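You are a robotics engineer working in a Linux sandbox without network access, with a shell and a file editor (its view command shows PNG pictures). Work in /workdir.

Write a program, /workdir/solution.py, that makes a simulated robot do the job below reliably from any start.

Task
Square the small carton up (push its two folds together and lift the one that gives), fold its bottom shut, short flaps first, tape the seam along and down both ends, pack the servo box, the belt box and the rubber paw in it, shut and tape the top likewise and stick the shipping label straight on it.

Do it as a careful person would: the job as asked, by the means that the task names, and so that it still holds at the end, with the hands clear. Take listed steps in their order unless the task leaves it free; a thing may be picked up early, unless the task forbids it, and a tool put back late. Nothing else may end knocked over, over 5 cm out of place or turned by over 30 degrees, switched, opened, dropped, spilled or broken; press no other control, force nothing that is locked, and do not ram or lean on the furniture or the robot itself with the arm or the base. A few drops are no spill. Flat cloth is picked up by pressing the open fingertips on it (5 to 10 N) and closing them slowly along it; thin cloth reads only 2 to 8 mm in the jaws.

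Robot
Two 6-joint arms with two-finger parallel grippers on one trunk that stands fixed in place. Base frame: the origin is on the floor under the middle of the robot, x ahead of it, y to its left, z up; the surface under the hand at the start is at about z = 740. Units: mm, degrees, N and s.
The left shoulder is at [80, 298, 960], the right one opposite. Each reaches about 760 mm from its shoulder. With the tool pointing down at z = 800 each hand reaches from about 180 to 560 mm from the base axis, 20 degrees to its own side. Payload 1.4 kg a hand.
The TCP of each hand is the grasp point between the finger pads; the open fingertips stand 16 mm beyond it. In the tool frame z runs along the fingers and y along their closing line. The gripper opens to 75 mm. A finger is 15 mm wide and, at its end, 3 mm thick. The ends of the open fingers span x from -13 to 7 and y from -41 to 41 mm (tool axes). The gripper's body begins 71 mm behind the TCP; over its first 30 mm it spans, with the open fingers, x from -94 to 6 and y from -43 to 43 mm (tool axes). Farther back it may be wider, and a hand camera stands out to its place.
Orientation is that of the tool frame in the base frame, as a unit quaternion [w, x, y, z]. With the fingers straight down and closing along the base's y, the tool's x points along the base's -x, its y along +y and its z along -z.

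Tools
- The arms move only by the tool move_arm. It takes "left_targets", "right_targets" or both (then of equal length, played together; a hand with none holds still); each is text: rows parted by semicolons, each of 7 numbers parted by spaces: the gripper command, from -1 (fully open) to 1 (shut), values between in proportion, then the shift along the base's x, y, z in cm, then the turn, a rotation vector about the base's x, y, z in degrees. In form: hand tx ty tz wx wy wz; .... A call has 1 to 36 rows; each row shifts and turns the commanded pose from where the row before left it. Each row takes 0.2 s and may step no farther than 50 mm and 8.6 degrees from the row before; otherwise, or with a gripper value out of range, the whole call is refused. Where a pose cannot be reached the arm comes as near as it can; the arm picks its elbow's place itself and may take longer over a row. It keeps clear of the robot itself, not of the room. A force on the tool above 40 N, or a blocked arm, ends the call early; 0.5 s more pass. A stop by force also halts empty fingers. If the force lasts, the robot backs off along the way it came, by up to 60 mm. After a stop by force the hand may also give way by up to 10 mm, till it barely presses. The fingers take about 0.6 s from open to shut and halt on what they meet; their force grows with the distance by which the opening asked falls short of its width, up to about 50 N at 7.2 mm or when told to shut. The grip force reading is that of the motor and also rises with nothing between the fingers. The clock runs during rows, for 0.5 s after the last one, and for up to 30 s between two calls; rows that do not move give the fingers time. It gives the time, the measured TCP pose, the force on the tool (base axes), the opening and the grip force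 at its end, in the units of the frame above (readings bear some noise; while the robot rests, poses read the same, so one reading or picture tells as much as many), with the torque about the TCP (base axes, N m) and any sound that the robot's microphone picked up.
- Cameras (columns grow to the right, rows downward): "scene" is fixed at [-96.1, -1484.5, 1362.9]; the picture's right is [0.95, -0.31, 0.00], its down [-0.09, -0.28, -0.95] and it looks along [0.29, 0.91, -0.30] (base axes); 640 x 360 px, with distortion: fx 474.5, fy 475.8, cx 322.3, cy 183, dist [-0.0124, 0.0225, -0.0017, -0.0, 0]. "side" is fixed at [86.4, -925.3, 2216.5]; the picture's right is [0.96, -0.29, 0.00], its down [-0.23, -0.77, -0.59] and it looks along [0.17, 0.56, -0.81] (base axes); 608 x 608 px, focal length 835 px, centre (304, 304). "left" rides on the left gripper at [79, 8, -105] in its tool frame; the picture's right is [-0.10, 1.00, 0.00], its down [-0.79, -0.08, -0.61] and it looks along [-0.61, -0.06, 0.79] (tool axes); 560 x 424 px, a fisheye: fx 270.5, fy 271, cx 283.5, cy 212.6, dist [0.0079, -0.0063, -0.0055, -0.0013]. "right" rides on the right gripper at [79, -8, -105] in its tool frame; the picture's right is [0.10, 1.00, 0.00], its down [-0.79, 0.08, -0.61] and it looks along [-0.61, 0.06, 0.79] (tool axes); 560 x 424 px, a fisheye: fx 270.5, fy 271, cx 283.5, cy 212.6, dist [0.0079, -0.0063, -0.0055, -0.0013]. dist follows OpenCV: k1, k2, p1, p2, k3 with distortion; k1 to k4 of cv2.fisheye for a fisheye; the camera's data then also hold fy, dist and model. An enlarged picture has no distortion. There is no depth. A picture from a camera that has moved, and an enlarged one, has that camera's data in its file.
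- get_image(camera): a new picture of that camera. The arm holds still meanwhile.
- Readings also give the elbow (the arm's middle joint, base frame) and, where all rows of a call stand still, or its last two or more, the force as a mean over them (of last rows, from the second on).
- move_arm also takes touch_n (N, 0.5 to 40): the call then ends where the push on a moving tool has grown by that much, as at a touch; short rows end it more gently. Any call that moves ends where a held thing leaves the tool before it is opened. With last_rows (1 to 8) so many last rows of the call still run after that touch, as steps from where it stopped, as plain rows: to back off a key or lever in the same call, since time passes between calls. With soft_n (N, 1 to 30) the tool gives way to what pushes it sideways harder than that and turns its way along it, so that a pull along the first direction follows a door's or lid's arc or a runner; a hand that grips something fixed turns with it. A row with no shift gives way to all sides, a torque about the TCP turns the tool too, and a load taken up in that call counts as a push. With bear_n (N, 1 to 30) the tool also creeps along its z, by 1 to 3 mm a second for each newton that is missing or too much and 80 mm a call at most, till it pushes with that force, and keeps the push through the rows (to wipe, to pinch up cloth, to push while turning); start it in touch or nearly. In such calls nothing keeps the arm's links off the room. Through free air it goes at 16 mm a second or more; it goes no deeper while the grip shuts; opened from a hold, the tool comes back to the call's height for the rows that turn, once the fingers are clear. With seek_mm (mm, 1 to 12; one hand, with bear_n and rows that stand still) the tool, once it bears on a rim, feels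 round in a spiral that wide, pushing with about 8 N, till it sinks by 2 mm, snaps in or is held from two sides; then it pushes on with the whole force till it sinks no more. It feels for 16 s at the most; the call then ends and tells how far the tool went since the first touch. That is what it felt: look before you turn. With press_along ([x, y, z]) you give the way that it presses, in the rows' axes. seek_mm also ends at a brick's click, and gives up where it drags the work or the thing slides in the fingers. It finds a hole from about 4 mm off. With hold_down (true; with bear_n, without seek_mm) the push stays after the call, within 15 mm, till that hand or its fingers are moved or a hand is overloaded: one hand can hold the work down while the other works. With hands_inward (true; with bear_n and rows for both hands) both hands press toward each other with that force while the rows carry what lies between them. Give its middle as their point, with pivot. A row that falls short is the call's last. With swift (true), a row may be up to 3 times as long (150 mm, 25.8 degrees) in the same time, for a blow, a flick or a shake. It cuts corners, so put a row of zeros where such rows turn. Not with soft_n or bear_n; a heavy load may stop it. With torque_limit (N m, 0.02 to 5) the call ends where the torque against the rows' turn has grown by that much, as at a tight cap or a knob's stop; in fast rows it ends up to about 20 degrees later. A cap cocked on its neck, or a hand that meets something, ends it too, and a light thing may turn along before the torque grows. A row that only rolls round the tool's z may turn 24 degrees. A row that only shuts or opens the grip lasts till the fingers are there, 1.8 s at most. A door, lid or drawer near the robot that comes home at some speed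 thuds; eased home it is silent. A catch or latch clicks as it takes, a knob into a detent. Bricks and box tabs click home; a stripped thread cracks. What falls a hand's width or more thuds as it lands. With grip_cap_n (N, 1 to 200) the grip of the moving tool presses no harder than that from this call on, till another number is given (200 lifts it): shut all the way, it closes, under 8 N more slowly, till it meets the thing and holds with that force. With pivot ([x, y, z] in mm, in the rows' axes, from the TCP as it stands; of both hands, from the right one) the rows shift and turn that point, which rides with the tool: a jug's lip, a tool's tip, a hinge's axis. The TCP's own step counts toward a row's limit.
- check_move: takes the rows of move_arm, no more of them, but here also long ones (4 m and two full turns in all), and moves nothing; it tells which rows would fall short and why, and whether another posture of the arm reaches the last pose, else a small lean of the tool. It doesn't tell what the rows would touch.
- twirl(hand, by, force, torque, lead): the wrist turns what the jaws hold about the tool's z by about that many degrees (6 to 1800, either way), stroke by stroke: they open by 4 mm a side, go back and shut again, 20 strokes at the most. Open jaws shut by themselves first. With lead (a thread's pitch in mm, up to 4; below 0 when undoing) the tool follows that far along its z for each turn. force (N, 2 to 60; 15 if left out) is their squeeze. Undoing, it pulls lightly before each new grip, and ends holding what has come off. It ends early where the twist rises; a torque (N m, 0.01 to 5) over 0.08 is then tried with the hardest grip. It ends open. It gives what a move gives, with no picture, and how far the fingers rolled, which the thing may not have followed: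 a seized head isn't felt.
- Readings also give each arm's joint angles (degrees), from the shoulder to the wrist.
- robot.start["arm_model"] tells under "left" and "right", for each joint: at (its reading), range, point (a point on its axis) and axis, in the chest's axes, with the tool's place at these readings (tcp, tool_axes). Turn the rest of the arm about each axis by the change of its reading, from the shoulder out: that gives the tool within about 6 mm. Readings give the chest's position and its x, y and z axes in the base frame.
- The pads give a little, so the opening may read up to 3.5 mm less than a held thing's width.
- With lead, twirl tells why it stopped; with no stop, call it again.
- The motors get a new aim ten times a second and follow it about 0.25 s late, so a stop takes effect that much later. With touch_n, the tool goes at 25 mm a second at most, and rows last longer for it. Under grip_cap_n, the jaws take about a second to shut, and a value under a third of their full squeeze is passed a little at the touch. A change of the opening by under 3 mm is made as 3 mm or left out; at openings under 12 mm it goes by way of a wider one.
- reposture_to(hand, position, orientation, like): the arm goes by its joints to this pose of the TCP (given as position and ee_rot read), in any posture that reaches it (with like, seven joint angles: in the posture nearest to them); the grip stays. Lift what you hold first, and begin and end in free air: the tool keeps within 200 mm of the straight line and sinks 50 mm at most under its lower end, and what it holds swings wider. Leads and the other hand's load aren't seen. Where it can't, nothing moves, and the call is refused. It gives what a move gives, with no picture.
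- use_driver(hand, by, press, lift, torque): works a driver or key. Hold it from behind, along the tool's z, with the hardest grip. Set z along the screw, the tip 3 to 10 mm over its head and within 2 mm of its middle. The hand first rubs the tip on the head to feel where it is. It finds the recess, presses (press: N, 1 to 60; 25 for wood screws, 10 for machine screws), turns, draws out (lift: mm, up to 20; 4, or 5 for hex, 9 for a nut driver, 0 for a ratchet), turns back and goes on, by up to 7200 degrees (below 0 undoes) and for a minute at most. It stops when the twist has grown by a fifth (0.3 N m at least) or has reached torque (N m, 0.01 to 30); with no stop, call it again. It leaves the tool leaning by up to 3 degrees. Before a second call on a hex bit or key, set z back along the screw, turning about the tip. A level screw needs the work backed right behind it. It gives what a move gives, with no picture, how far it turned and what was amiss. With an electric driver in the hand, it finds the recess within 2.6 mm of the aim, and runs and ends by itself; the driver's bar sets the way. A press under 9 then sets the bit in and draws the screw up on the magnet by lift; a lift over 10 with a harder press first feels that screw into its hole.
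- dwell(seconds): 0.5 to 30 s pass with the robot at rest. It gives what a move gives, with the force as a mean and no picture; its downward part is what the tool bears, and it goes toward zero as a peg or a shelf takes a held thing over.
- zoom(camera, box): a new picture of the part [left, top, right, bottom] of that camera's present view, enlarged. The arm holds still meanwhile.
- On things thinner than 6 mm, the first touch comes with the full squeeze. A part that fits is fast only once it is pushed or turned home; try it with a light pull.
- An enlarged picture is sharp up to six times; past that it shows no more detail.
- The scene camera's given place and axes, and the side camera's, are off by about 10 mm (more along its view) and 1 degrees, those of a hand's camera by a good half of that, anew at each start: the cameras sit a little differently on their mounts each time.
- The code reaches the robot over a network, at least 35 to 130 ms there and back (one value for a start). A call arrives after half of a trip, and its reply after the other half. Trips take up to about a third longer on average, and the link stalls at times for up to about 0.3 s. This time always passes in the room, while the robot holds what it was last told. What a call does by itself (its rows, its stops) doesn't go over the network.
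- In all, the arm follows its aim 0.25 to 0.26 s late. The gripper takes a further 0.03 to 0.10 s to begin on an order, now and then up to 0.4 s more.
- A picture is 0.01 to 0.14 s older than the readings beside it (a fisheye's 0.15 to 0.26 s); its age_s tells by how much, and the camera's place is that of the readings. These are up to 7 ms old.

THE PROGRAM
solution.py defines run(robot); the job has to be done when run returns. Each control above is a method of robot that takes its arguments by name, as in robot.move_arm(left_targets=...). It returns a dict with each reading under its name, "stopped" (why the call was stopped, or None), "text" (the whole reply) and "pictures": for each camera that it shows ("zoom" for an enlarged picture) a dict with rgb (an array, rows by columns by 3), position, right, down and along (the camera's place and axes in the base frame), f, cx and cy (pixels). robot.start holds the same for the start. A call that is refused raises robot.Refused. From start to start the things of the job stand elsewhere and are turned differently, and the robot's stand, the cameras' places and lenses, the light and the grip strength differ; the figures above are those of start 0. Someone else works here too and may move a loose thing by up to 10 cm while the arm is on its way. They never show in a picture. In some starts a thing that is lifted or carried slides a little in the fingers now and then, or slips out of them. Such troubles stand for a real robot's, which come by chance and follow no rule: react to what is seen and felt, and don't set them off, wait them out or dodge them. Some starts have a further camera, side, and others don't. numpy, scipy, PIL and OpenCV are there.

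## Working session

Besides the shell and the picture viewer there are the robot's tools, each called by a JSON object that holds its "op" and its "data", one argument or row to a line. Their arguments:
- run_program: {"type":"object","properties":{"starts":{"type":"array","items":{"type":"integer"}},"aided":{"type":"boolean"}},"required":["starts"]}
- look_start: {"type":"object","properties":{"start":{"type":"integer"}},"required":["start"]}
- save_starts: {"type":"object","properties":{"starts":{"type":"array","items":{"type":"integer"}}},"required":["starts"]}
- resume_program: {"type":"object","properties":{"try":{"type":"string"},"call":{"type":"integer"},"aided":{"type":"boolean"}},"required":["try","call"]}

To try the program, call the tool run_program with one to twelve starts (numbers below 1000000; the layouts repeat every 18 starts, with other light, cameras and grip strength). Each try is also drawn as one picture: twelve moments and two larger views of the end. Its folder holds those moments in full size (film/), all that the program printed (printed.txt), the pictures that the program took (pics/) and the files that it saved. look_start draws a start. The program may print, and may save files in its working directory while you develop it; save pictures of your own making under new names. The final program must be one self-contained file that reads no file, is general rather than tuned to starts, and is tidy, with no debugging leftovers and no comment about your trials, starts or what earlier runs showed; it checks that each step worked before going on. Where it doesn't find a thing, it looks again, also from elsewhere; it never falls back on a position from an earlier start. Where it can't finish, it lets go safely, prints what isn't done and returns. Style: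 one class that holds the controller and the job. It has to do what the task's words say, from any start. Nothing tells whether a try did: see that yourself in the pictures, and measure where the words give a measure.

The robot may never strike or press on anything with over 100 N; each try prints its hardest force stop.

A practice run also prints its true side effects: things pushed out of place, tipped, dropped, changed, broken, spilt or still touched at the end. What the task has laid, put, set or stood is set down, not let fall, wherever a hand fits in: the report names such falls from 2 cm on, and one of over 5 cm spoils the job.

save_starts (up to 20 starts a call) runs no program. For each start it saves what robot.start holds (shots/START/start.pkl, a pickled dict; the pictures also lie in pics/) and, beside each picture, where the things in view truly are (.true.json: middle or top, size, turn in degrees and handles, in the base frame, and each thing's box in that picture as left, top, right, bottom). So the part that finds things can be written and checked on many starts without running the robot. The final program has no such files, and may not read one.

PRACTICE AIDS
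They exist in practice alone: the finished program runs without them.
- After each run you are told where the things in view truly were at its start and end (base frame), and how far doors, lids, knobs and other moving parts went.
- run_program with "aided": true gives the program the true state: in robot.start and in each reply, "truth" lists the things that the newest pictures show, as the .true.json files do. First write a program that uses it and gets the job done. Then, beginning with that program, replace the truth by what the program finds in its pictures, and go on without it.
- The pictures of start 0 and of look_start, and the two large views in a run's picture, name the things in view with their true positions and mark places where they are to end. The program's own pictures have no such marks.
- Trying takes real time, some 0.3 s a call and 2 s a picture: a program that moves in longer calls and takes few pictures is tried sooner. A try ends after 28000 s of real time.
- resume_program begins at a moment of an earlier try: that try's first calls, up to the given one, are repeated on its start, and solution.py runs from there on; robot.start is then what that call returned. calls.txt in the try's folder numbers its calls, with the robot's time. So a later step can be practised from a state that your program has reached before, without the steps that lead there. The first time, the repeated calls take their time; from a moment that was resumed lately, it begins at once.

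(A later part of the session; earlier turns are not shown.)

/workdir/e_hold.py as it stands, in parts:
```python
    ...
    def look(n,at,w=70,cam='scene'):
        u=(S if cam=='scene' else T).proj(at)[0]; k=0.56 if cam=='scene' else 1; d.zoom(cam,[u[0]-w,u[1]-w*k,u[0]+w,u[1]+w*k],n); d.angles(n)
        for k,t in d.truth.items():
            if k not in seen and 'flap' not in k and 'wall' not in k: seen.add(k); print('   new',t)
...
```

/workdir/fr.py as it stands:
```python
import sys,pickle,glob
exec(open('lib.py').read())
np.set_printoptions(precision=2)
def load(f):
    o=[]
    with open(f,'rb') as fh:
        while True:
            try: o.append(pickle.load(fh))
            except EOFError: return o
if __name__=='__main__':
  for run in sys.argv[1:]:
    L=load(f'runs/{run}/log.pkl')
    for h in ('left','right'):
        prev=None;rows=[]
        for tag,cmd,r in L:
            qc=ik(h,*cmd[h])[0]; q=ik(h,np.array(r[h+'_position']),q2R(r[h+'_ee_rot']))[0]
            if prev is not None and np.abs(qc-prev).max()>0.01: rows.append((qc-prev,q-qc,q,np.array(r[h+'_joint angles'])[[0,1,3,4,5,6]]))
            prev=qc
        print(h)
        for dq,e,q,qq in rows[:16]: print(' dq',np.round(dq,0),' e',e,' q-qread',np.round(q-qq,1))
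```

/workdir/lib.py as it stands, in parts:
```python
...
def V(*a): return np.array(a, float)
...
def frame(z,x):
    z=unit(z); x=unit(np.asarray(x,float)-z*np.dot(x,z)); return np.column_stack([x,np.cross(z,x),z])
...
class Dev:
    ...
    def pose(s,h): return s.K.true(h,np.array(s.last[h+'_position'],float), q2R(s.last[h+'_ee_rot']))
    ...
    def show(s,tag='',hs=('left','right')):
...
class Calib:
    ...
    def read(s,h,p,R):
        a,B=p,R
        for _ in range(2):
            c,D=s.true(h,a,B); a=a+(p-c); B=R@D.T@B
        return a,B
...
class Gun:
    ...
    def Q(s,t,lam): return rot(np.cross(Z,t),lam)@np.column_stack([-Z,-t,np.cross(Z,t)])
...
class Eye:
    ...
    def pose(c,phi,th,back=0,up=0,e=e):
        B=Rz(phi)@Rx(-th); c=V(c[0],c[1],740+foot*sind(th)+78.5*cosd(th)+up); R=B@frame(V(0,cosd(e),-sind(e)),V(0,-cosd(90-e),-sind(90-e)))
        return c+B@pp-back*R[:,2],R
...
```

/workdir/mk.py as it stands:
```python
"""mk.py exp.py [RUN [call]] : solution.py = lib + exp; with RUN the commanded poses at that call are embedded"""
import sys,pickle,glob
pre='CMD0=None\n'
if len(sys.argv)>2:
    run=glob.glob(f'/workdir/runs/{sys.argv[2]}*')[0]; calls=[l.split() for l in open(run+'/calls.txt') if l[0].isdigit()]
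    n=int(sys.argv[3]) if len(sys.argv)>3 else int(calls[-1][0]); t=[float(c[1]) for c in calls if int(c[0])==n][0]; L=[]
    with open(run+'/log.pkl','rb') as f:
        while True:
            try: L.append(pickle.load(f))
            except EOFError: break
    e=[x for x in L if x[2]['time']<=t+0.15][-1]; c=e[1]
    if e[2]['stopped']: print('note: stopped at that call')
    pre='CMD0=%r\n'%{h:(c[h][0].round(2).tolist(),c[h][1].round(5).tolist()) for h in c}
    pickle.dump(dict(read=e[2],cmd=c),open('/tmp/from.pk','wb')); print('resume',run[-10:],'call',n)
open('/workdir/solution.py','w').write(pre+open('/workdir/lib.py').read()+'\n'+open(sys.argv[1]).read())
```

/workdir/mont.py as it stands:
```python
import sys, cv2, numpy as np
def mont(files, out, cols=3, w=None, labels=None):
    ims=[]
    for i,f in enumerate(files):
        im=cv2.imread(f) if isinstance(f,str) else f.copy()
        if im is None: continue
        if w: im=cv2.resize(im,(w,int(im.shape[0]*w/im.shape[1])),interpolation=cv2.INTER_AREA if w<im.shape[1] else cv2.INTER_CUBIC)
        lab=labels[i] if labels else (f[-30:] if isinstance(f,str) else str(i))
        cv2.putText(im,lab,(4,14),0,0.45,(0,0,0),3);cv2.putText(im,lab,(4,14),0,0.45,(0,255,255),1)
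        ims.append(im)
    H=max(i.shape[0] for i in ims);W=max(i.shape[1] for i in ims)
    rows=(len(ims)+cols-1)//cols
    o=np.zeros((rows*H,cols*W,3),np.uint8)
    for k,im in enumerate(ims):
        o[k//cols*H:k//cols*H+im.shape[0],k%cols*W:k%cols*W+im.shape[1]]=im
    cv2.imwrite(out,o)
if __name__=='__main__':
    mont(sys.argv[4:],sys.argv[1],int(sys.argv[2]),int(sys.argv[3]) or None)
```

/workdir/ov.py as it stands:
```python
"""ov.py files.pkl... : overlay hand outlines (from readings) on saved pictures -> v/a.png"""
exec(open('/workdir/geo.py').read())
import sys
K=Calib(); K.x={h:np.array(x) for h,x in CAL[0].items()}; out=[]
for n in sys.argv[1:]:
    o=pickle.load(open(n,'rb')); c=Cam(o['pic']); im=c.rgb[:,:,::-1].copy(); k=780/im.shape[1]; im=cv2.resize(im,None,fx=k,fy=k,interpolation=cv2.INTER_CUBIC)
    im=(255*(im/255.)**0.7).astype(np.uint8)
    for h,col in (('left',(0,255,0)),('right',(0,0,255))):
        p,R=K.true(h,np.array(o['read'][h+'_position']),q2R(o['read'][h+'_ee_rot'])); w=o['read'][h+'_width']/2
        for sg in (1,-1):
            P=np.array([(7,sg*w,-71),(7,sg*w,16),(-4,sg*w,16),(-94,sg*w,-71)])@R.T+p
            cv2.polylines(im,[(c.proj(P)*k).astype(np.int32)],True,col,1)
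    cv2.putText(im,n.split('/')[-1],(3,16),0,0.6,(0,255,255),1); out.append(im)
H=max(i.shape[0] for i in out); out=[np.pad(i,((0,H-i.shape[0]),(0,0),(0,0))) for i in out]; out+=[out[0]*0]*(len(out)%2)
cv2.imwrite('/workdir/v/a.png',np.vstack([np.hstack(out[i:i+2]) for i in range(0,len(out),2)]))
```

View /workdir/v/a.png

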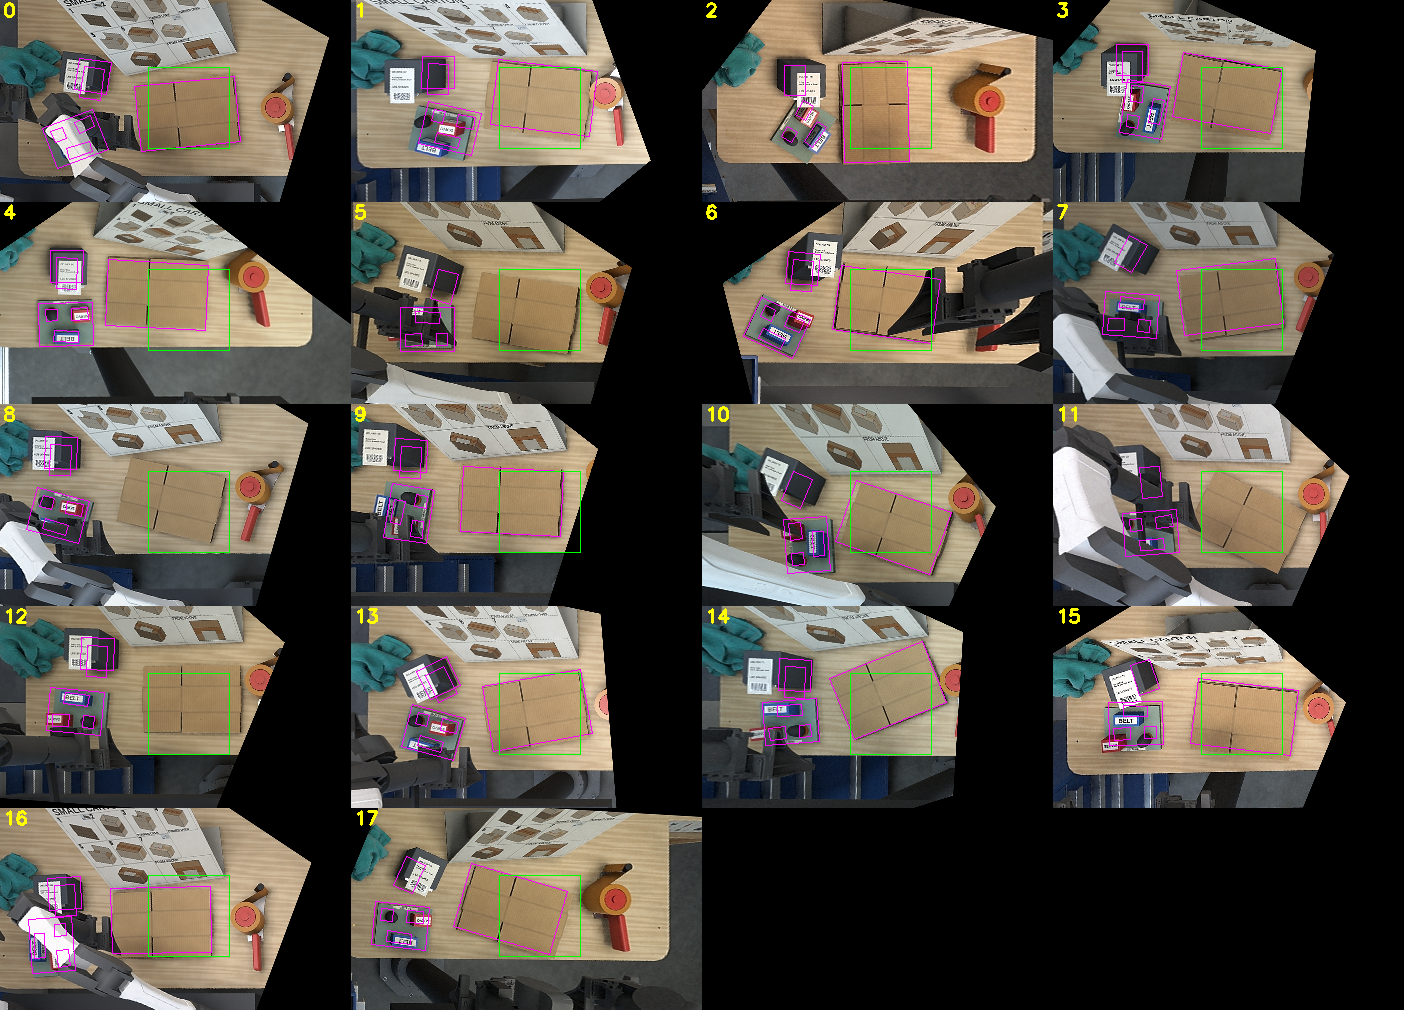

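```bash
cd /workdir; cat st4.py; ls runs/008_start0 runs/055_start0 runs/054_start0 | tr '\n' ' '; python3 mont.py v/a.png 3 0 runs/055_start0/a0.png runs/055_start0/a1.png runs/056_start0/e1.png runs/054_start0/g3.png shots/2/pics/000_right.png shots/14/pics/000_left.png
```

```text
CMD0=None
exec(open('/workdir/geo.py').read())
import glob
zs=set()
for f in glob.glob('shots/*/pics/*.true.json'):
    for t in json.load(open(f))['things']:
        if t['name'] in('order board','small carton'): zs.add(t['foot_top_z'][0])
print(zs)
print([ [pickle.load(open(f'shots/{s}/start.pkl','rb'))[h+'_position'] for h in ('left','right')] for s in range(0,18,2)])
rng=np.random.default_rng(0); H=('left','right')
def camof(h,p,R): sg=1 if h=='left' else -1; return p+R@V(79,8*sg,-105),R@unit((-0.61,-0.06*sg,0.79))
def J(h,q,tcp=False):
    p,R,P,A=fk(h,q); c=p if tcp else camof(h,p,R)[0]; k=12*H.index(h); M=np.zeros((6,31))
    M[:,k:k+6]=np.radians(np.vstack([np.cross(A,c-P).T,A.T]))
    if not tcp:
        M[:3,k+6:k+9]=R; M[3:,k+9:k+12]=np.radians(R)
    d=c-V(420,0,740); M[:3,24:27]=np.eye(3); M[:3,27:30]=np.cross(np.eye(3),d).T; M[3:,27:30]=np.eye(3); M[:3,30]=d
    return M
w=1/np.r_[[0.8]*3,[np.radians(0.13)]*3]**2
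info=lambda q: sum(J(h,q).T@(w[:,None]*J(h,q)) for h in H)
P0=np.diag(np.r_[np.tile(1/np.r_[[1.5]*6,[4,4,6],[0.35]*3]**2,2),1e-6,1e-6,1/0.7**2,1/0.002**2,1/0.002**2,1e-2,1e-2])
T=[]
for h,sg in zip(H,(1,-1)):
    for p,a in (((420,-60,760),20),((350,20*sg,850),0),((480,-130,900),25),((400,250*sg,770),0),((520,220*sg,815),55),((400,-60,900),35)):
        R=lean(DOWN,h,p,a); q,m=ik(h,V(*p),R)
        if m>0: T.append(J(h,q,True)[:3])
T=np.vstack(T)
score=lambda I: np.sqrt(np.trace(T@np.linalg.solve(I,T.T))/len(T)*3)
def ok(q):
    p,R=fk('right',q)[:2]; S,m,_=arm_spheres('right',p,R); c,a=camof('right',p,R)
    if m<10 or (S[:,2]-S[:,3]).min()<870 or boxgap(S,*BEAM)<35 or a[2]>-0.6: return False
    if (S[:,0]+S[:,3]-0.6*(S[:,2]-870)).max()>570 or (S[:,1]+S[:,3]).max()>130: return False
    g=c+a*(740-c[2])/a[2]
    return 350<g[0]<620 and -420<g[1]<120 and 220<np.linalg.norm(g-c)<520
C=[]
while len(C)<2500:
    q=rng.uniform((-35,-30,30,-60,35,-105),(65,50,140,80,145,105))
    if ok(q): C.append(q)
I=[info(q) for q in C]
fixed=[]
for c,at in (((400,-430,1080),(440,-450,740)),((370,-200,1090),(450,-180,740)),((350,-60,1070),(460,-20,740))):
    p,R=view('right',V(*c),V(*at)); q,m=ik('right',p,R); print('fixed',q,m,ok(q),p); fixed.append(q)
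for n in (5,6,8):
    sel=list(rng.choice(len(C),n)); base=P0+sum(info(q) for q in fixed)
    for it in range(3):
        for k in range(n):
            rest=base+sum(I[j] for i,j in enumerate(sel) if i!=k); sel[k]=int(np.argmin([score(rest+x) for x in I]))
    print(n,score(base+sum(I[j] for j in sel)))
    for j in sel: p,R=fk('right',C[j])[:2]; c,a=camof('right',p,R); print('   ',np.round(C[j]).astype(int).tolist(),c.round(),(c+a*(740-c[2])/a[2]).round()[:2])
runs/008_start0: ba.pk calls.txt film film.png left00.pkl left00.png left01.pkl left01.png left02.pkl left02.png left03.pkl left03.png left04.pkl left04.png left05.pkl left05.png left06.pkl left06.png left07.pkl left07.png left08.pkl left08.png left09.pkl left09.png left10.pkl left10.png left11.pkl left11.png left12.pkl left12.png left13.pkl left13.png left14.pkl left14.png left15.pkl left15.png left16.pkl left16.png left17.pkl left17.png left18.pkl left18.png left19.pkl left19.png left20.pkl left20.png left21.pkl left21.png pics printed.txt right00.pkl right00.png right01.pkl right01.png right02.pkl right02.png right03.pkl right03.png right04.pkl right04.png right05.pkl right05.png right06.pkl right06.png right07.pkl right07.png right08.pkl right08.png right09.pkl right09.png right10.pkl right10.png right11.pkl right11.png right12.pkl right12.png right13.pkl right13.png right14.pkl right14.png right15.pkl right15.png right16.pkl right16.png right17.pkl right17.png right18.pkl right18.png right19.pkl right19.png right20.pkl right20.png right21.pkl right21.png solution.py truth.pkl  runs/054_start0: calls.txt film film.png g3.pkl g3.png g4l.pkl g4l.png log.pkl lx.pkl lx.png pics printed.txt s150.pkl s150.png s162.pkl s162.png s172.pkl s172.png solution.py sp.pkl sp.png sx.pkl sx.png t0.pkl t0.png t1.pkl t1.png t3.pkl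 t3.png t6.pkl t6.png  runs/055_start0: a0.pkl a0.png a1.pkl a1.png a2.pkl a2.png a3.pkl a3.png a4.pkl a4.png a5.pkl a5.png a6.pkl a6.png a7.pkl a7.png a8.pkl a8.png a9.pkl a9.png b0.pkl b0.png b1.pkl b1.png b2.pkl b2.png calls.txt film film.png log.pkl pics printed.txt solution.py 
```

View /workdir/v/a.png

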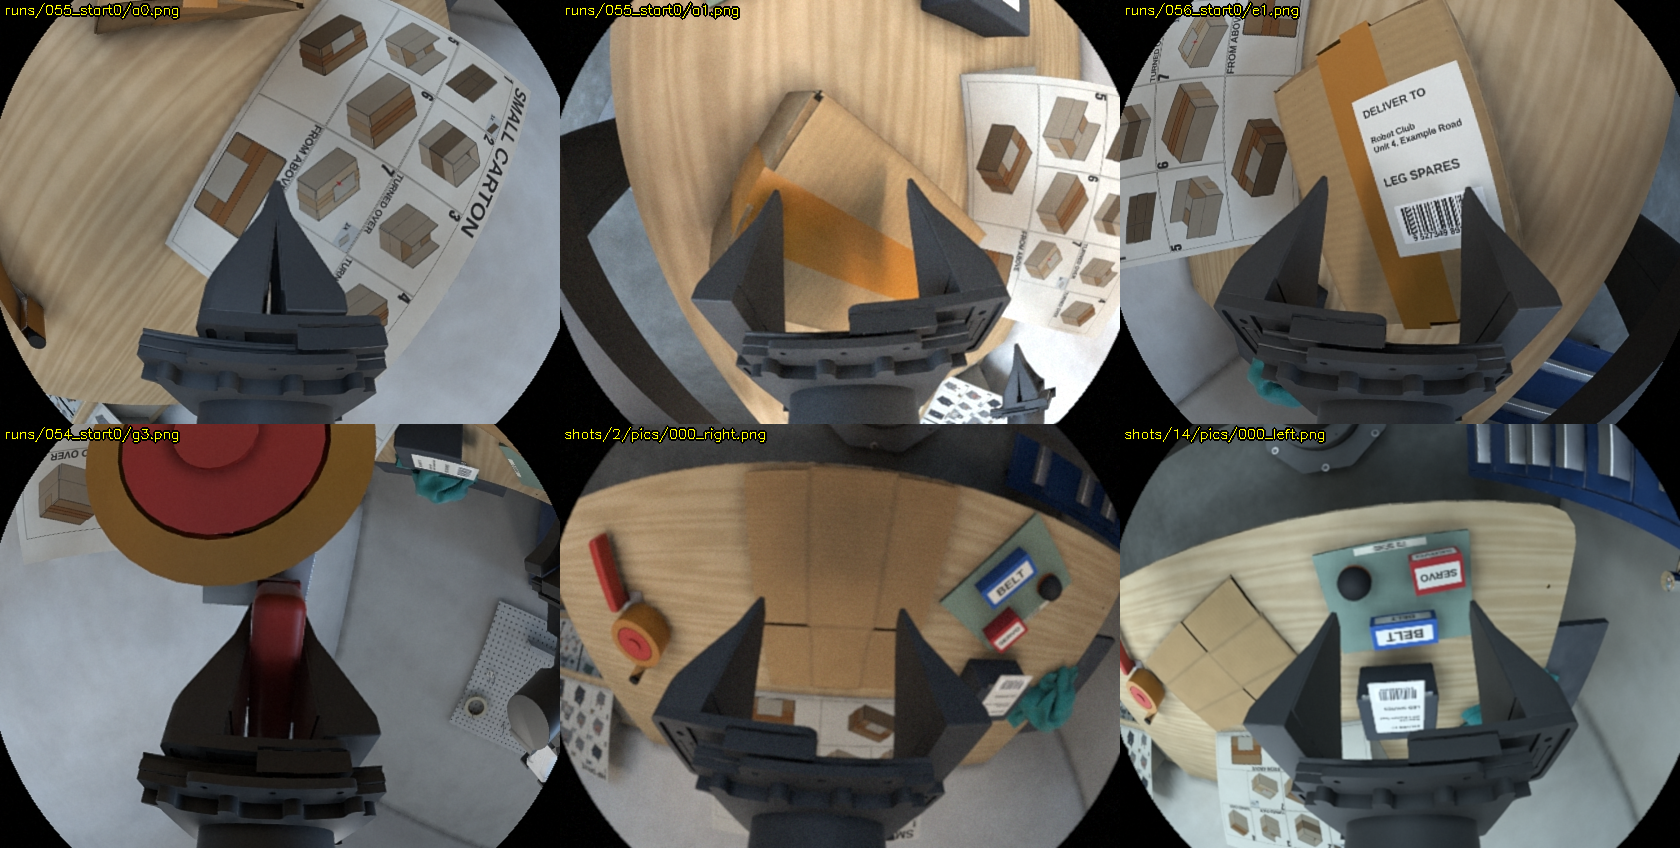

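```bash
cd /workdir; df -h . | tail -1; du -sh runs; ls runs/055_start0/pics | head -8; cat runs/055_start0/pics/$(ls runs/055_start0/pics | grep json | head -1); echo; tail -5 runs/055_start0/calls.txt; python3 - <<'E'
import pickle
o=pickle.load(open('runs/055_start0/a4.pkl','rb')); print({k:(v if k!='rgb' else v.shape) for k,v in o['pic'].items()})
o=pickle.load(open('runs/055_start0/a1.pkl','rb')); print({k:(v if k!='rgb' else v.shape) for k,v in o['pic'].items()}); print(o['read']['text'])
for t in o['truth']: print({k:v for k,v in t.items() if k!='box'} if 'flap' not in t['name'] else t['name'])
E
grep -c . runs/050_start0/printed.txt; cat runs/054_start0/printed.txt | cut -c1-170 | tail -42
```

```text
/dev/vda        252G  2.8G   79G   4% /
958M	runs
489_zoom.json
489_zoom.png
490_scene.json
490_scene.png
491_side.json
491_side.png
493_right.json
493_right.png
{"position": [-96.1, -1484.5, 1362.9], "right": [0.952, -0.306, 0.0], "down": [-0.0909, -0.2827, -0.9549], "along": [0.2922, 0.9091, -0.297], "f": 2166.6, "cx": 261.9, "cy": 110.6, "age_s": 0.089}
452 684.3 s get_image
453 687.9 s move_arm
454 688.0 s zoom
455 688.1 s get_image
456 688.2 s get_image
{'position': array([  -96.1, -1484.5,  1362.9]), 'right': array([ 0.952, -0.306,  0.   ]), 'down': array([-0.0909, -0.2827, -0.9549]), 'along': array([ 0.2922,  0.9091, -0.297 ]), 'f': 4335.8, 'cx': 194.8, 'cy': 211.2, 'age_s': 0.079, 'rgb': (358, 640, 3)}
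{'position': array([317.6,  62. , 973.5]), 'right': array([0.9463, 0.0019, 0.3235]), 'down': array([-0.1591, -0.8679,  0.4706]), 'along': array([ 0.2816, -0.4968, -0.821 ]), 'f': 270.5, 'cx': 283.5, 'cy': 212.6, 'fy': 271.0, 'dist': array([ 0.0079, -0.0063, -0.0055, -0.0013]), 'model': 'fisheye', 'age_s': 0.199, 'rgb': (424, 560, 3)}
time: 669.9
left_position: [354.7, -2.8, 864.3]
left_ee_rot: [0.076, 0.652, 0.737, 0.161]
left_wrist_force: [4.5, 1.0, 13.2]
left_moment: [-0.02, 0.29, 0.03]
left_width: 74.0
left_finger_force: 0.0
left_joint angles: [56.2, 41.8, 0.0, 77.4, 56.8, 110.2, -27.6]
left_elbow: [169.1, 137.0, 1157.1]
right_position: [565.9, -219.8, 926.8]
right_ee_rot: [0.07, 0.314, 0.889, 0.326]
right_wrist_force: [-6.6, 1.4, -0.1]
right_moment: [-0.02, -0.01, 0.01]
right_width: 0.0
right_finger_force: 35.9
right_joint angles: [-4.2, 46.1, 0.0, 62.4, 51.1, 56.1, 41.0]
right_elbow: [270.0, -314.9, 1142.9]
left joints allow a turn about the tool's z of: [90.0, -150.0]
right joints allow a turn about the tool's z of: [70.0, -160.0]
chest position: [-0.1, -0.0, 959.9]
chest axes: [[1.0, 0.0, 0.0], [0.0, 1.0, 0.0], [0.0, 0.0, 1.0]]
{'name': 'small carton', 'centre': [449.0, -10.0, 790.0], 'size': [220.0, 96.0, 4.0], 'yaw': -40.0, 'tilt': 90, 'foot_top_z': [742.0, 838.0]}
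{'name': 'small carton inside', 'top': [400.0, -69.0, 748.0], 'size': [208.0, 138.0], 'yaw': -40.0}
{'name': 'shipping label', 'centre': [541.0, 209.0, 815.0], 'size': [76.0, 114.0, 0.0], 'yaw': -98.0, 'tilt': 0, 'foot_top_z': [814.0, 816.0]}
small carton left top flap
small carton front top flap
{'name': 'small carton left wall', 'centre': [316.0, 1.0, 790.0], 'moves': 'turns', 'axis': [0.0, 0.0, -1.0], 'pivot': [272.0, -60.0, 790.0], 'now': 87.4, 'shut_open': [90.0, 0.0]}
small carton back top flap
{'name': 'small carton back wall', 'centre': [356.0, -132.0, 790.0], 'moves': 'turns', 'axis': [0.0, 0.0, -1.0], 'pivot': [442.0, -201.0, 790.0], 'now': 92.6, 'shut_open': [90.0, 0.0]}
small carton right top flap
small carton back bottom flap
{'name': 'small carton right wall', 'centre': [488.0, -142.0, 790.0], 'moves': 'turns', 'axis': [0.0, 0.0, -1.0], 'pivot': [532.0, -81.0, 790.0], 'now': 87.4, 'shut_open': [90.0, 0.0]}
small carton right bottom flap
{'name': 'carton leaflet', 'centre': [704.0, -104.0, 873.0], 'size': [420.0, 193.0, 265.0], 'yaw': -78.0, 'tilt': 0, 'foot_top_z': [740.0, 1005.0]}
{'name': 'order board', 'centre': [335.0, 271.0, 744.0], 'size': [200.0, 160.0, 8.0], 'yaw': 111.0, 'tilt': 0, 'foot_top_z': [740.0, 748.0]}
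{'name': 'label feeder', 'centre': [567.0, 205.0, 777.0], 'size': [120.0, 118.0, 75.0], 'yaw': -98.0, 'tilt': 0, 'foot_top_z': [740.0, 815.0]}
{'name': 'red tape gun', 'centre': [394.0, -491.0, 769.0], 'size': [307.0, 125.0, 58.0], 'yaw': 17.0, 'tilt': 0, 'foot_top_z': [740.0, 798.0], 'handles': [[309.0, -534.0, 769.0]]}
46
s172 walls L/R/B 87.4 87.4 92.6 | b LRFB 89.8 89.8 90.1 90.0 | t LRFB 162.7 170.0 -2.5 -6.6 | [456.0, -11.0, 790.0] -42.0 90 call 29
      l err[ 3.1  5.4 -0.3] bias[ 0.8 -2.  -7.6] F[ 0  0 -1] r err[4.9 1.1 1.7] bias[-1.1  1.7 -0.8] F[ 0  3 -1]
sx walls L/R/B 87.4 87.4 92.6 | b LRFB 89.8 89.8 90.1 90.0 | t LRFB 94.0 98.5 -2.5 -6.6 | [456.0, -11.0, 790.0] -42.0 90 call 37
lx walls L/R/B 87.4 87.4 92.6 | b LRFB 89.7 89.7 90.0 90.0 | t LRFB 93.9 98.5 46.4 46.2 | [455.0, -11.0, 790.0] -41.0 90 call 52
grip t=555.7 | r p[ 356.4 -521.5  758.4] e[-3.1 -4.8  7. ] er[-0.1 -0.1  0.1] F[-0.2 -0.7  0.7] w21.8
t0 walls L/R/B 87.4 87.4 92.6 | b LRFB 89.7 89.7 90.0 90.0 | t LRFB 93.9 98.4 90.4 90.5 | [456.0, -10.0, 790.0] -41.0 90 call 64
   new {'name': 'red tape gun', 'centre': [392.0, -491.0, 900.0], 'size': [307.0, 125.0, 58.0], 'yaw': 17.0, 'tilt': 1, 'foot_top_z': [869.0, 932.0], 'handles': [[308.0, 
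  145 72 -5 F0 [142  -3  80] 
  135 72 -5 F0 [142   2  81] 
  130 72 -5 F0 [129   3  75] 
  120 72 -5 F3 [121   0  66] 
  120 72 -5 F5 [119  -1  68] rip
  118 85 -5 F6 [118   2  85] rip
  118 94 -5 F6 [118   2  95] 
  118 97 -5 F2 [120   1  98] 
  114 114 -5 F0 [116   1 108] 
  96 114 -5 F0 [ 84   1 112] 
  94 109 -5 F9 [ 85   2 108] rip
  75 109 -5 F9 [ 72   0 109] 
t1 walls L/R/B 87.4 87.4 92.6 | b LRFB 89.7 89.7 90.0 90.0 | t LRFB 93.9 98.4 90.4 90.6 | [456.0, -10.0, 790.0] -41.0 90 call 80
  50 109 8 F9 [ 46   2 109] rip, rip
  22 109 20 F9 [ 20   5 109] rip
  -8 109 32 F9 [-10   5 109] rip
  -40 109 42 F9 [-42   4 110] rip
  -70 109 50 F9 [-67   0 110] rip
  -90 109 52 F9 [-89  -1 109] rip
  -100 109 52 F9 [-97  -1 109] 
  -104 113 52 F0 [-105    0  113] 
  -130 113 52 F0 [-142    6  110] 
  -132 87 52 F0 [-138    1   85] 
  -128 85 52 F0 [-133   -2   81] 
  -122 84 52 F3 [-129    1   75] rip
  -122 69 52 F4 [-129    1   67] 
  -122 49 52 F4 [-130    1   47] rip, snap, rip
t3 walls L/R/B 87.4 87.4 92.6 | b LRFB 89.7 89.7 90.0 90.0 | t LRFB 93.9 98.4 90.4 90.4 | [456.0, -10.0, 790.0] -41.0 90 call 100
   new {'name': 'label feeder', 'centre': [567.0, 205.0, 777.0], 'size': [120.0, 118.0, 75.0], 'yaw': -98.0, 'tilt': 0, 'foot_top_z': [740.0, 815.0]}
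  -122 49 47 F3 [-129    2   52] 
  -122 49 42 F3 [-129    2   53] 
  -122 49 37 F3 [-129    3   53] snap
  -150 57 37 F0 [-148   -4   58] 
  -160 147 37 F0 [-157   -4  141] 
t6 walls L/R/B 87.4 87.4 92.6 | b LRFB 89.7 89.7 90.0 90.0 | t LRFB 93.9 98.4 90.4 90.4 | [456.0, -11.0, 790.0] -41.0 90 call 114
```

```bash
mkdir -p /workdir/src /workdir/old; cd /workdir; mv cal.py cal0.pk e.py e_*.py fitk.py fr.py kp.py ov.py sfm.py st?.py t.py dry.py mk.py old/
cat > src/a_head.py <<'E'
"""Make up, pack, tape and label a small carton with a two-armed robot.

The arms are soft and read their poses some millimetres wrong. So the job begins with a survey, in which
the hand cameras calibrate the arms and map the table. From then on each step looks, acts and looks again.
Units are mm, degrees and N, and places are given in the base frame unless they say otherwise.
"""
from collections import namedtuple
from types import SimpleNamespace

import cv2
import numpy as np
from scipy.spatial.distance import cdist
from scipy.spatial.transform import Rotation

X, Y, Z = np.eye(3)
ZERO = np.zeros(3)
TABLE = 740.0

# The robot
HANDS = ('left', 'right')
SIDE = {'left': -1, 'right': 1}
OTHER = {'left': 'right', 'right': 'left'}
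SHOULDER = {'left': np.array([60.0, 300, 960]), 'right': np.array([60.0, -300, 960])}
SHOULDER_LINK, UPPER_ARM, FOREARM, WRIST_LINK, ELBOW_BEND = 20.0, 264.0, 252.25, 74.0, 13.76
WRIST_TO_TCP = np.array([44.0, 0, 166.3])
JOINT_RANGE = np.array([[-148, 173], [-88, 118], [ELBOW_BEND + 8, 175], [-88, 88], [2, 178], [-118, 118]])
STIFFNESS = np.array([80, 80, 80, 11.5, 11.5, 11.5])    # N m per radian at the motors
PLAY = np.array([0, 0.04, 0.12, 0.35, 1.0, 0])          # degrees per N m that the motors do not read
HOME = np.array([-10, 12, 95, 68, 90, -10])
OPEN, SHUT = 75.0, 0.0
TIP = np.array([0, 0, 16.0])
CAMERA = np.array([79.0, 0, -105])
GAZE = np.array([-0.3, 0, 0.954])                       # the line of sight that the fingers leave free
SURVEY_JOINTS = np.array([[0, 19, 106, 49, 131, -84], [27, 15, 119, 1, 99, -86], [24, 42, 60, 77, 78, -93],
                          [31, 40, 89, 76, 144, -101], [62, 14, 131, 62, 143, 3], [51, 31, 78, 72, 93, 103],
                          [19, 26, 93, 52, 53, 77], [-6, 16, 107, 56, 49, 78], [-31, 10, 140, -15, 43, 101]])

Pose = namedtuple('Pose', 'p R')
Box = namedtuple('Box', 'p R half')
# The tool's point `tip` is to be at p and to exert force and moment there; along `gives` it goes where the work lets it.
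Aim = namedtuple('Aim', 'p R tip force moment gives', defaults=(TIP, ZERO, ZERO, ZERO))

TRUNK_BEAM = Box(np.array([60.0, 0, 821]), np.eye(3), np.array([100, 400, 36]))

E
cat > src/b_math.py <<'E'

# ---------------------------------------------------------------------------------------------------- geometry

def vec(*values):
    return np.array(values, float)


def stack(*parts):
    """Join arrays of like or broadcastable shape along a new last axis."""
    return np.stack(np.broadcast_arrays(*parts), -1).astype(float)


def norm(v):
    return np.linalg.norm(v, axis=-1)


def unit(v):
    return v / (norm(v)[..., None] + 1e-12)


def dot(a, b):
    return (a * b).sum(-1)


def sind(angle):
    return np.sin(np.radians(angle))


def cosd(angle):
    return np.cos(np.radians(angle))


def atand(y, x):
    return np.degrees(np.arctan2(y, x))


def wrap(angle, period=360):
    return (angle + period / 2) % period - period / 2


def heading(angle):
    return stack(cosd(angle), sind(angle), 0)


def mix(a, b, angle):
    """The direction that lies `angle` from a toward b, which is square to it."""
    return cosd(angle)[..., None] * a + sind(angle)[..., None] * b


def spin(axis, angle):
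    return Rotation.from_rotvec(np.multiply.outer(angle, unit(axis)), degrees=True).as_matrix()


def turned(rotation_vector):
    return Rotation.from_rotvec(rotation_vector, degrees=True).as_matrix()


def rotvec(R):
    return Rotation.from_matrix(R).as_rotvec(degrees=True)


def axes(z, x):
    """The orientation with this z axis whose x axis is nearest to x."""
    z = unit(z)
    x = unit(x - z * dot(x, z)[..., None])
    return stack(x, np.cross(z, x), z)


def jaw_axes(z, closing, camera_side):
    """The tool orientation with its fingers along z, closing along that line, the camera toward that side."""
    x = np.cross(closing, z)
    return axes(z, x if x @ camera_side > 0 else -x)


def on_table(x, y, yaw):
    return Pose(vec(x, y, TABLE), spin(Z, yaw))


def at(frame, x, y, z):
    return frame.p + stack(x, y, z) @ frame.R.T


def way(frame, x, y, z):
    return frame.R @ vec(x, y, z)


def local(frame, points):
    return (points - frame.p) @ frame.R


def yaw_of(frame):
    return atand(frame.R[1, 0], frame.R[0, 0])


def grid(*ranges):
    """All combinations of the given values, one in each row."""
    return stack(*np.meshgrid(*ranges, indexing='ij')).reshape(-1, len(ranges))


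def box_gap(box, centres, radii):
    """How far the nearest of some spheres is from a box."""
    beyond = np.abs(local(box, centres)) - box.half
    return (norm(np.maximum(beyond, 0)) + np.minimum(beyond.max(-1), 0) - radii).min(-1)


# -------------------------------------------------------------------------------------------------- kinematics

def forward(hand, q):
    """The tool's pose and each joint's place and axis at the joint angles q, for one posture or many."""
    side = SIDE[hand]
    turn, shoulder, elbow, pitch, swing, roll = np.moveaxis(np.asarray(q, float), -1, 0)
    out, across = heading(side * turn), heading(side * turn + 90)
    first = SHOULDER[hand] + 0 * out
    second = first + SHOULDER_LINK * out
    third = second + UPPER_ARM * mix(Z, out, shoulder)
    fourth = third + FOREARM * mix(Z, out, shoulder + elbow - ELBOW_BEND)
    last_link = mix(Z, out, shoulder + elbow + pitch)
    wrist = fourth + WRIST_LINK * last_link
    hinge = np.cross(across, last_link)
    z = mix(last_link, across, side * (90 - swing))
    x = mix(hinge, np.cross(z, hinge), side * roll)
    R = stack(x, np.cross(z, x), z)
    places = np.stack([first, second, third, fourth, wrist, wrist], -2)
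    directions = np.stack([side * Z + 0 * out, across, across, across, side * hinge, side * z], -2)
    return Pose(wrist + R @ WRIST_TO_TCP, R), places, directions


def inverse(hand, pose):
    """The joint angles for one tool pose or many, and the degrees that are left to the nearest limit."""
    side = SIDE[hand]
    x, z = pose.R[..., 0], pose.R[..., 2]
    wrist = pose.p - pose.R @ WRIST_TO_TCP - SHOULDER[hand]
    turn = atand(wrist[..., 1], wrist[..., 0])
    out, across = heading(turn), heading(turn + 90)
    slope = atand(dot(z, out), z[..., 2]) % 360
    last_link = mix(Z, out, slope)
    span = wrist - WRIST_LINK * last_link - SHOULDER_LINK * out
    cosine = (dot(span, span) - UPPER_ARM ** 2 - FOREARM ** 2) / (2 * UPPER_ARM * FOREARM)
    bend = np.degrees(np.arccos(np.clip(cosine, -1, 1)))
    shoulder = atand(dot(span, out), span[..., 2]) - atand(FOREARM * sind(bend), UPPER_ARM + FOREARM * cosd(bend))
    hinge = np.cross(across, last_link)
    q = stack(side * turn, shoulder, bend + ELBOW_BEND, slope - shoulder - bend - ELBOW_BEND,
              90 - side * atand(dot(z, across), dot(z, last_link)), side * atand(dot(np.cross(hinge, x), z), dot(hinge, x)))
    margin = np.minimum(q - JOINT_RANGE[:, 0], JOINT_RANGE[:, 1] - q).min(-1)
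    return q, margin - 500 * np.maximum(cosine - 1, 0)


def shifted(hand, pose, change):
    """The pose that results when the joints turn by change(tool pose, joint places, joint axes)."""
    q = inverse(hand, pose)[0]
    before, places, directions = forward(hand, q)
    after = forward(hand, q + change(before, places, directions))[0]
    return Pose(pose.p + after.p - before.p, after.R @ before.R.T @ pose.R)


def droop(tool, places, directions):
    """The degrees by which each joint gives under the arm's own weight, unseen by its motor."""
    centres = [places[1:3].mean(0), places[2:4].mean(0), places[3], places[4], at(tool, -44, 0, -100)]
    moments = np.cross(np.array(centres) - places[:, None], -9.81e-3 * Z)
    return PLAY * dot(np.triu(np.tile([1.0, 1.0, 0.4, 0.35, 0.8], (6, 1)), -1), dot(moments, directions[:, None]))


def loaded(hand, pose, point, force, moment):
    """The pose to command so that the soft arm, standing at `pose`, exerts a force at `point` and a moment."""
    def wind_up(_, places, directions):
        return np.degrees(dot(directions, np.cross(point - places, force) / 1000 + moment) / STIFFNESS)
    return shifted(hand, pose, wind_up)


def arm_spheres(hand, q, opening, load=()):
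    """Centres and radii of spheres that cover an arm, its hand and the load's spheres (in tool axes)."""
    tool, places, directions = forward(hand, q)
    fingers = [(x, side * (opening / 2 + r / 3), z, r) for side in (-1, 1) for x, z, r in
               ((0, 10, 7), (-4, -5, 11), (-10, -24, 17), (-10, -50, 17), (-38, -50, 17))]
    body = [(x, y, -84, 22) for x in (-74, -44, -14) for y in (-23, 23)]
    rest = [(-44, 0, -122, 34), (15, 0, -112, 12), (48, 0, -112, 12), (84, -8 * SIDE[hand], -112, 19)]
    held = np.array(fingers + body + rest + list(load), float)
    centres = [tool.p[..., None, :] + held[:, :3] @ np.swapaxes(tool.R, -1, -2)]
    for joint, count in ((1, 6), (2, 7), (3, 3)):
        share = np.linspace(0, 1, count)[:, None]
        centres.append((1 - share) * places[..., [joint], :] + share * places[..., [joint + 1], :])
    centres.append(places[..., [4], :] - 45 * SIDE[hand] * directions[..., [4], :])
    return np.concatenate(centres, -2), np.r_[held[:, 3], np.full(17, 38.0)]


# ----------------------------------------------------------------------------------------------------- cameras

def distort(lens, angle):
    k, square = lens.dist, angle * angle
    return 1 + square * (k[0] + square * (k[1] + square * (k[2] + square * k[3])))


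def pixels(lens, points):
    """Where a fisheye lens shows points that are given in its own axes."""
    radius = np.hypot(points[..., 0], points[..., 1]) + 1e-9
    angle = np.arctan2(radius, points[..., 2])
    return points[..., :2] * (angle * distort(lens, angle) / radius)[..., None] * lens.focal + lens.centre


def bearings(lens, uv):
    """The directions, in the camera's own axes, in which pixels look."""
    flat = (uv - lens.centre) / lens.focal
    angle = radius = norm(flat) + 1e-9
    for _ in range(6):
        angle = radius / distort(lens, angle)
    return stack(*np.moveaxis(flat, -1, 0) * np.sin(angle) / radius, np.cos(angle))


def project(view, points):
    return pixels(view, local(view, points))


def on_level(view, uv, height):
    """The points at the given height that pixels show."""
    rays = bearings(view, uv) @ view.R.T
    return view.p + rays * ((height - view.p[2]) / rays[..., 2:])


def sample(image, uv):
    """An image's values at any array of pixel places; zero outside it."""
    flat = uv.reshape(-1, 2).astype(np.float32)
    padded = np.pad(flat, ((0, -len(flat) % 512), (0, 0))).reshape(-1, 512, 2)
    values = cv2.remap(image, padded, None, cv2.INTER_LINEAR)
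    return values.reshape(-1, *image.shape[2:])[:len(flat)].reshape(uv.shape[:-1] + image.shape[2:])


def feature_tracks(views):
    """Lists of (view number, pixel) that show one and the same feature."""
    sift = cv2.SIFT_create(2000, contrastThreshold=0.012)
    found = []
    for view in views:
        keys, looks = sift.detectAndCompute(cv2.cvtColor(view.rgb, cv2.COLOR_RGB2GRAY), view.clear)
        uv = np.array([key.pt for key in keys]) - 0.25
        found.append((uv, np.sqrt(looks / looks.sum(1, keepdims=True)), bearings(view, uv)))
    parent = {}

    def root(item):
        while parent.setdefault(item, item) != item:
            item = parent[item]
        return item

    for i, (_, looks_i, rays_i) in enumerate(found):
        for j, (_, looks_j, rays_j) in enumerate(found[:i]):
            likeness = looks_i @ looks_j.T
            planes = np.cross(unit(views[i].p - views[j].p), rays_i @ views[i].R.T)
            likeness[np.abs(planes @ views[j].R @ rays_j.T) > 0.15] = 0
            a, b = np.arange(len(likeness)), likeness.argmax(1)
            best, mutual = likeness[a, b], likeness.argmax(0)[b] == a
            likeness[a, b] = 0
            keep = mutual & (1 - best < 0.6 * (1 - likeness.max(1)))
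            a, b = a[keep], b[keep]
            if len(a) < 12:
                continue
            agree = cv2.findEssentialMat(rays_i[a, :2] / rays_i[a, 2:], rays_j[b, :2] / rays_j[b, 2:], np.eye(3),
                                         cv2.RANSAC, 0.999, 1 / views[i].focal[0])[1]
            if agree is not None and agree.sum() >= 12:
                for m, n in zip(a[agree.ravel() > 0], b[agree.ravel() > 0]):
                    parent[root((i, m))] = root((j, n))
    tracks = {}
    for item in list(parent):
        tracks.setdefault(root(item), []).append(item)
    return [[(i, found[i][0][k]) for i, k in track] for track in tracks.values()
            if len({i for i, _ in track}) == len(track)]


def sum_by(index, values, count):
    total = np.zeros((count,) + values.shape[1:])
    np.add.at(total, index, values)
    return total

E
cat > /tmp/t.py <<'E'
exec(open('/workdir/lib.py').read()); oik,ofk,osag,olo=ik,fk,sag,loaded
exec(open('/workdir/src/a_head.py').read()+open('/workdir/src/b_math.py').read())
rng=np.random.default_rng(0); Q=rng.uniform((-35,-30,30,-60,35,-105),(65,50,140,80,145,105),(200,6))
for h in HANDS:
    T,P,A=forward(h,Q); e=0
    for i,q in enumerate(Q):
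        p,R,P0,A0=ofk(h,q); e=max(e,abs(p-T.p[i]).max(),abs(R-T.R[i]).max(),abs(P0-P[i]).max(),abs(A0-A[i]).max(),abs(osag(h,q)-droop(*forward(h,q))).max())
    q2,m=inverse(h,T); print(e,np.median(abs(q2-Q).max(1)),(abs(q2-Q).max(1)>1e-6).sum())
    p,R=ofk(h,Q[3])[:2]; print(olo(h,p,R,V(1,2,3),p+5,(0.1,0,0))[0],loaded(h,Pose(p,R),p+5,V(1,2,3),V(0.1,0,0)).p)
    c,r=arm_spheres(h,SURVEY_JOINTS,0); print(c.shape,(c[...,2]-r).min(1),box_gap(TRUNK_BEAM,c,r),(c[...,0]+r).max(1))
t=time.time()
for i in range(1000): shifted(h,Pose(p,R),droop)
print(time.time()-t)
import glob
ims=[cv2.imread(f) for f in sorted(glob.glob('/workdir/runs/008_start0/right*.png'))]; m=np.max(ims,0)
ims=[cv2.imread(f) for f in sorted(glob.glob('/workdir/runs/008_start0/left*.png'))]; cv2.imwrite('/workdir/v/a.png',np.hstack([m,np.max(ims,0),np.max([cv2.imread(f'/workdir/shots/{s}/pics/000_left.png') for s in range(18)],0)]))
for s in range(0,18,3):
    p=pickle.load(open(f'/workdir/shots/{s}/start.pkl','rb'))['pictures']; print(*[(p[h]['f'],p[h]['cx'],p[h]['cy'],p[h]['rgb'].shape) for h in HANDS])
E
python3 /tmp/t.py
```

```text
2.2737367544323206e-13 2.842170943040401e-14 5
[ 217.1  348.4 1694.8] [ 217.1  348.4 1694.8]
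(9, 37, 3) [922.  906.5 901.4 889.8 888.4 903.8 922.  922.  890.8] [65. 65. 65. 65. 57. 65. 65. 65. 65.] [491.6 523.7 550.9 520.5 271.4 381.7 509.4 473.1 459.7]
2.2737367544323206e-13 2.842170943040401e-14 5
[ 213.2 -340.  1696.9] [ 213.2 -340.  1696.9]
(9, 37, 3) [922.  906.5 901.4 889.8 888.4 903.8 922.  922.  890.8] [65. 65. 65. 65. 57. 65. 65. 65. 65.] [491.6 523.7 550.9 520.5 271.4 381.7 509.4 473.1 459.7]
1.6067836284637451
(270.5, 283.5, 212.6, (424, 560, 3)) (270.5, 283.5, 212.6, (424, 560, 3))
(270.5, 283.5, 212.6, (424, 560, 3)) (270.5, 283.5, 212.6, (424, 560, 3))
(270.5, 283.5, 212.6, (424, 560, 3)) (270.5, 283.5, 212.6, (424, 560, 3))
(270.5, 283.5, 212.6, (424, 560, 3)) (270.5, 283.5, 212.6, (424, 560, 3))
(270.5, 283.5, 212.6, (424, 560, 3)) (270.5, 283.5, 212.6, (424, 560, 3))
(270.5, 283.5, 212.6, (424, 560, 3)) (270.5, 283.5, 212.6, (424, 560, 3))
```

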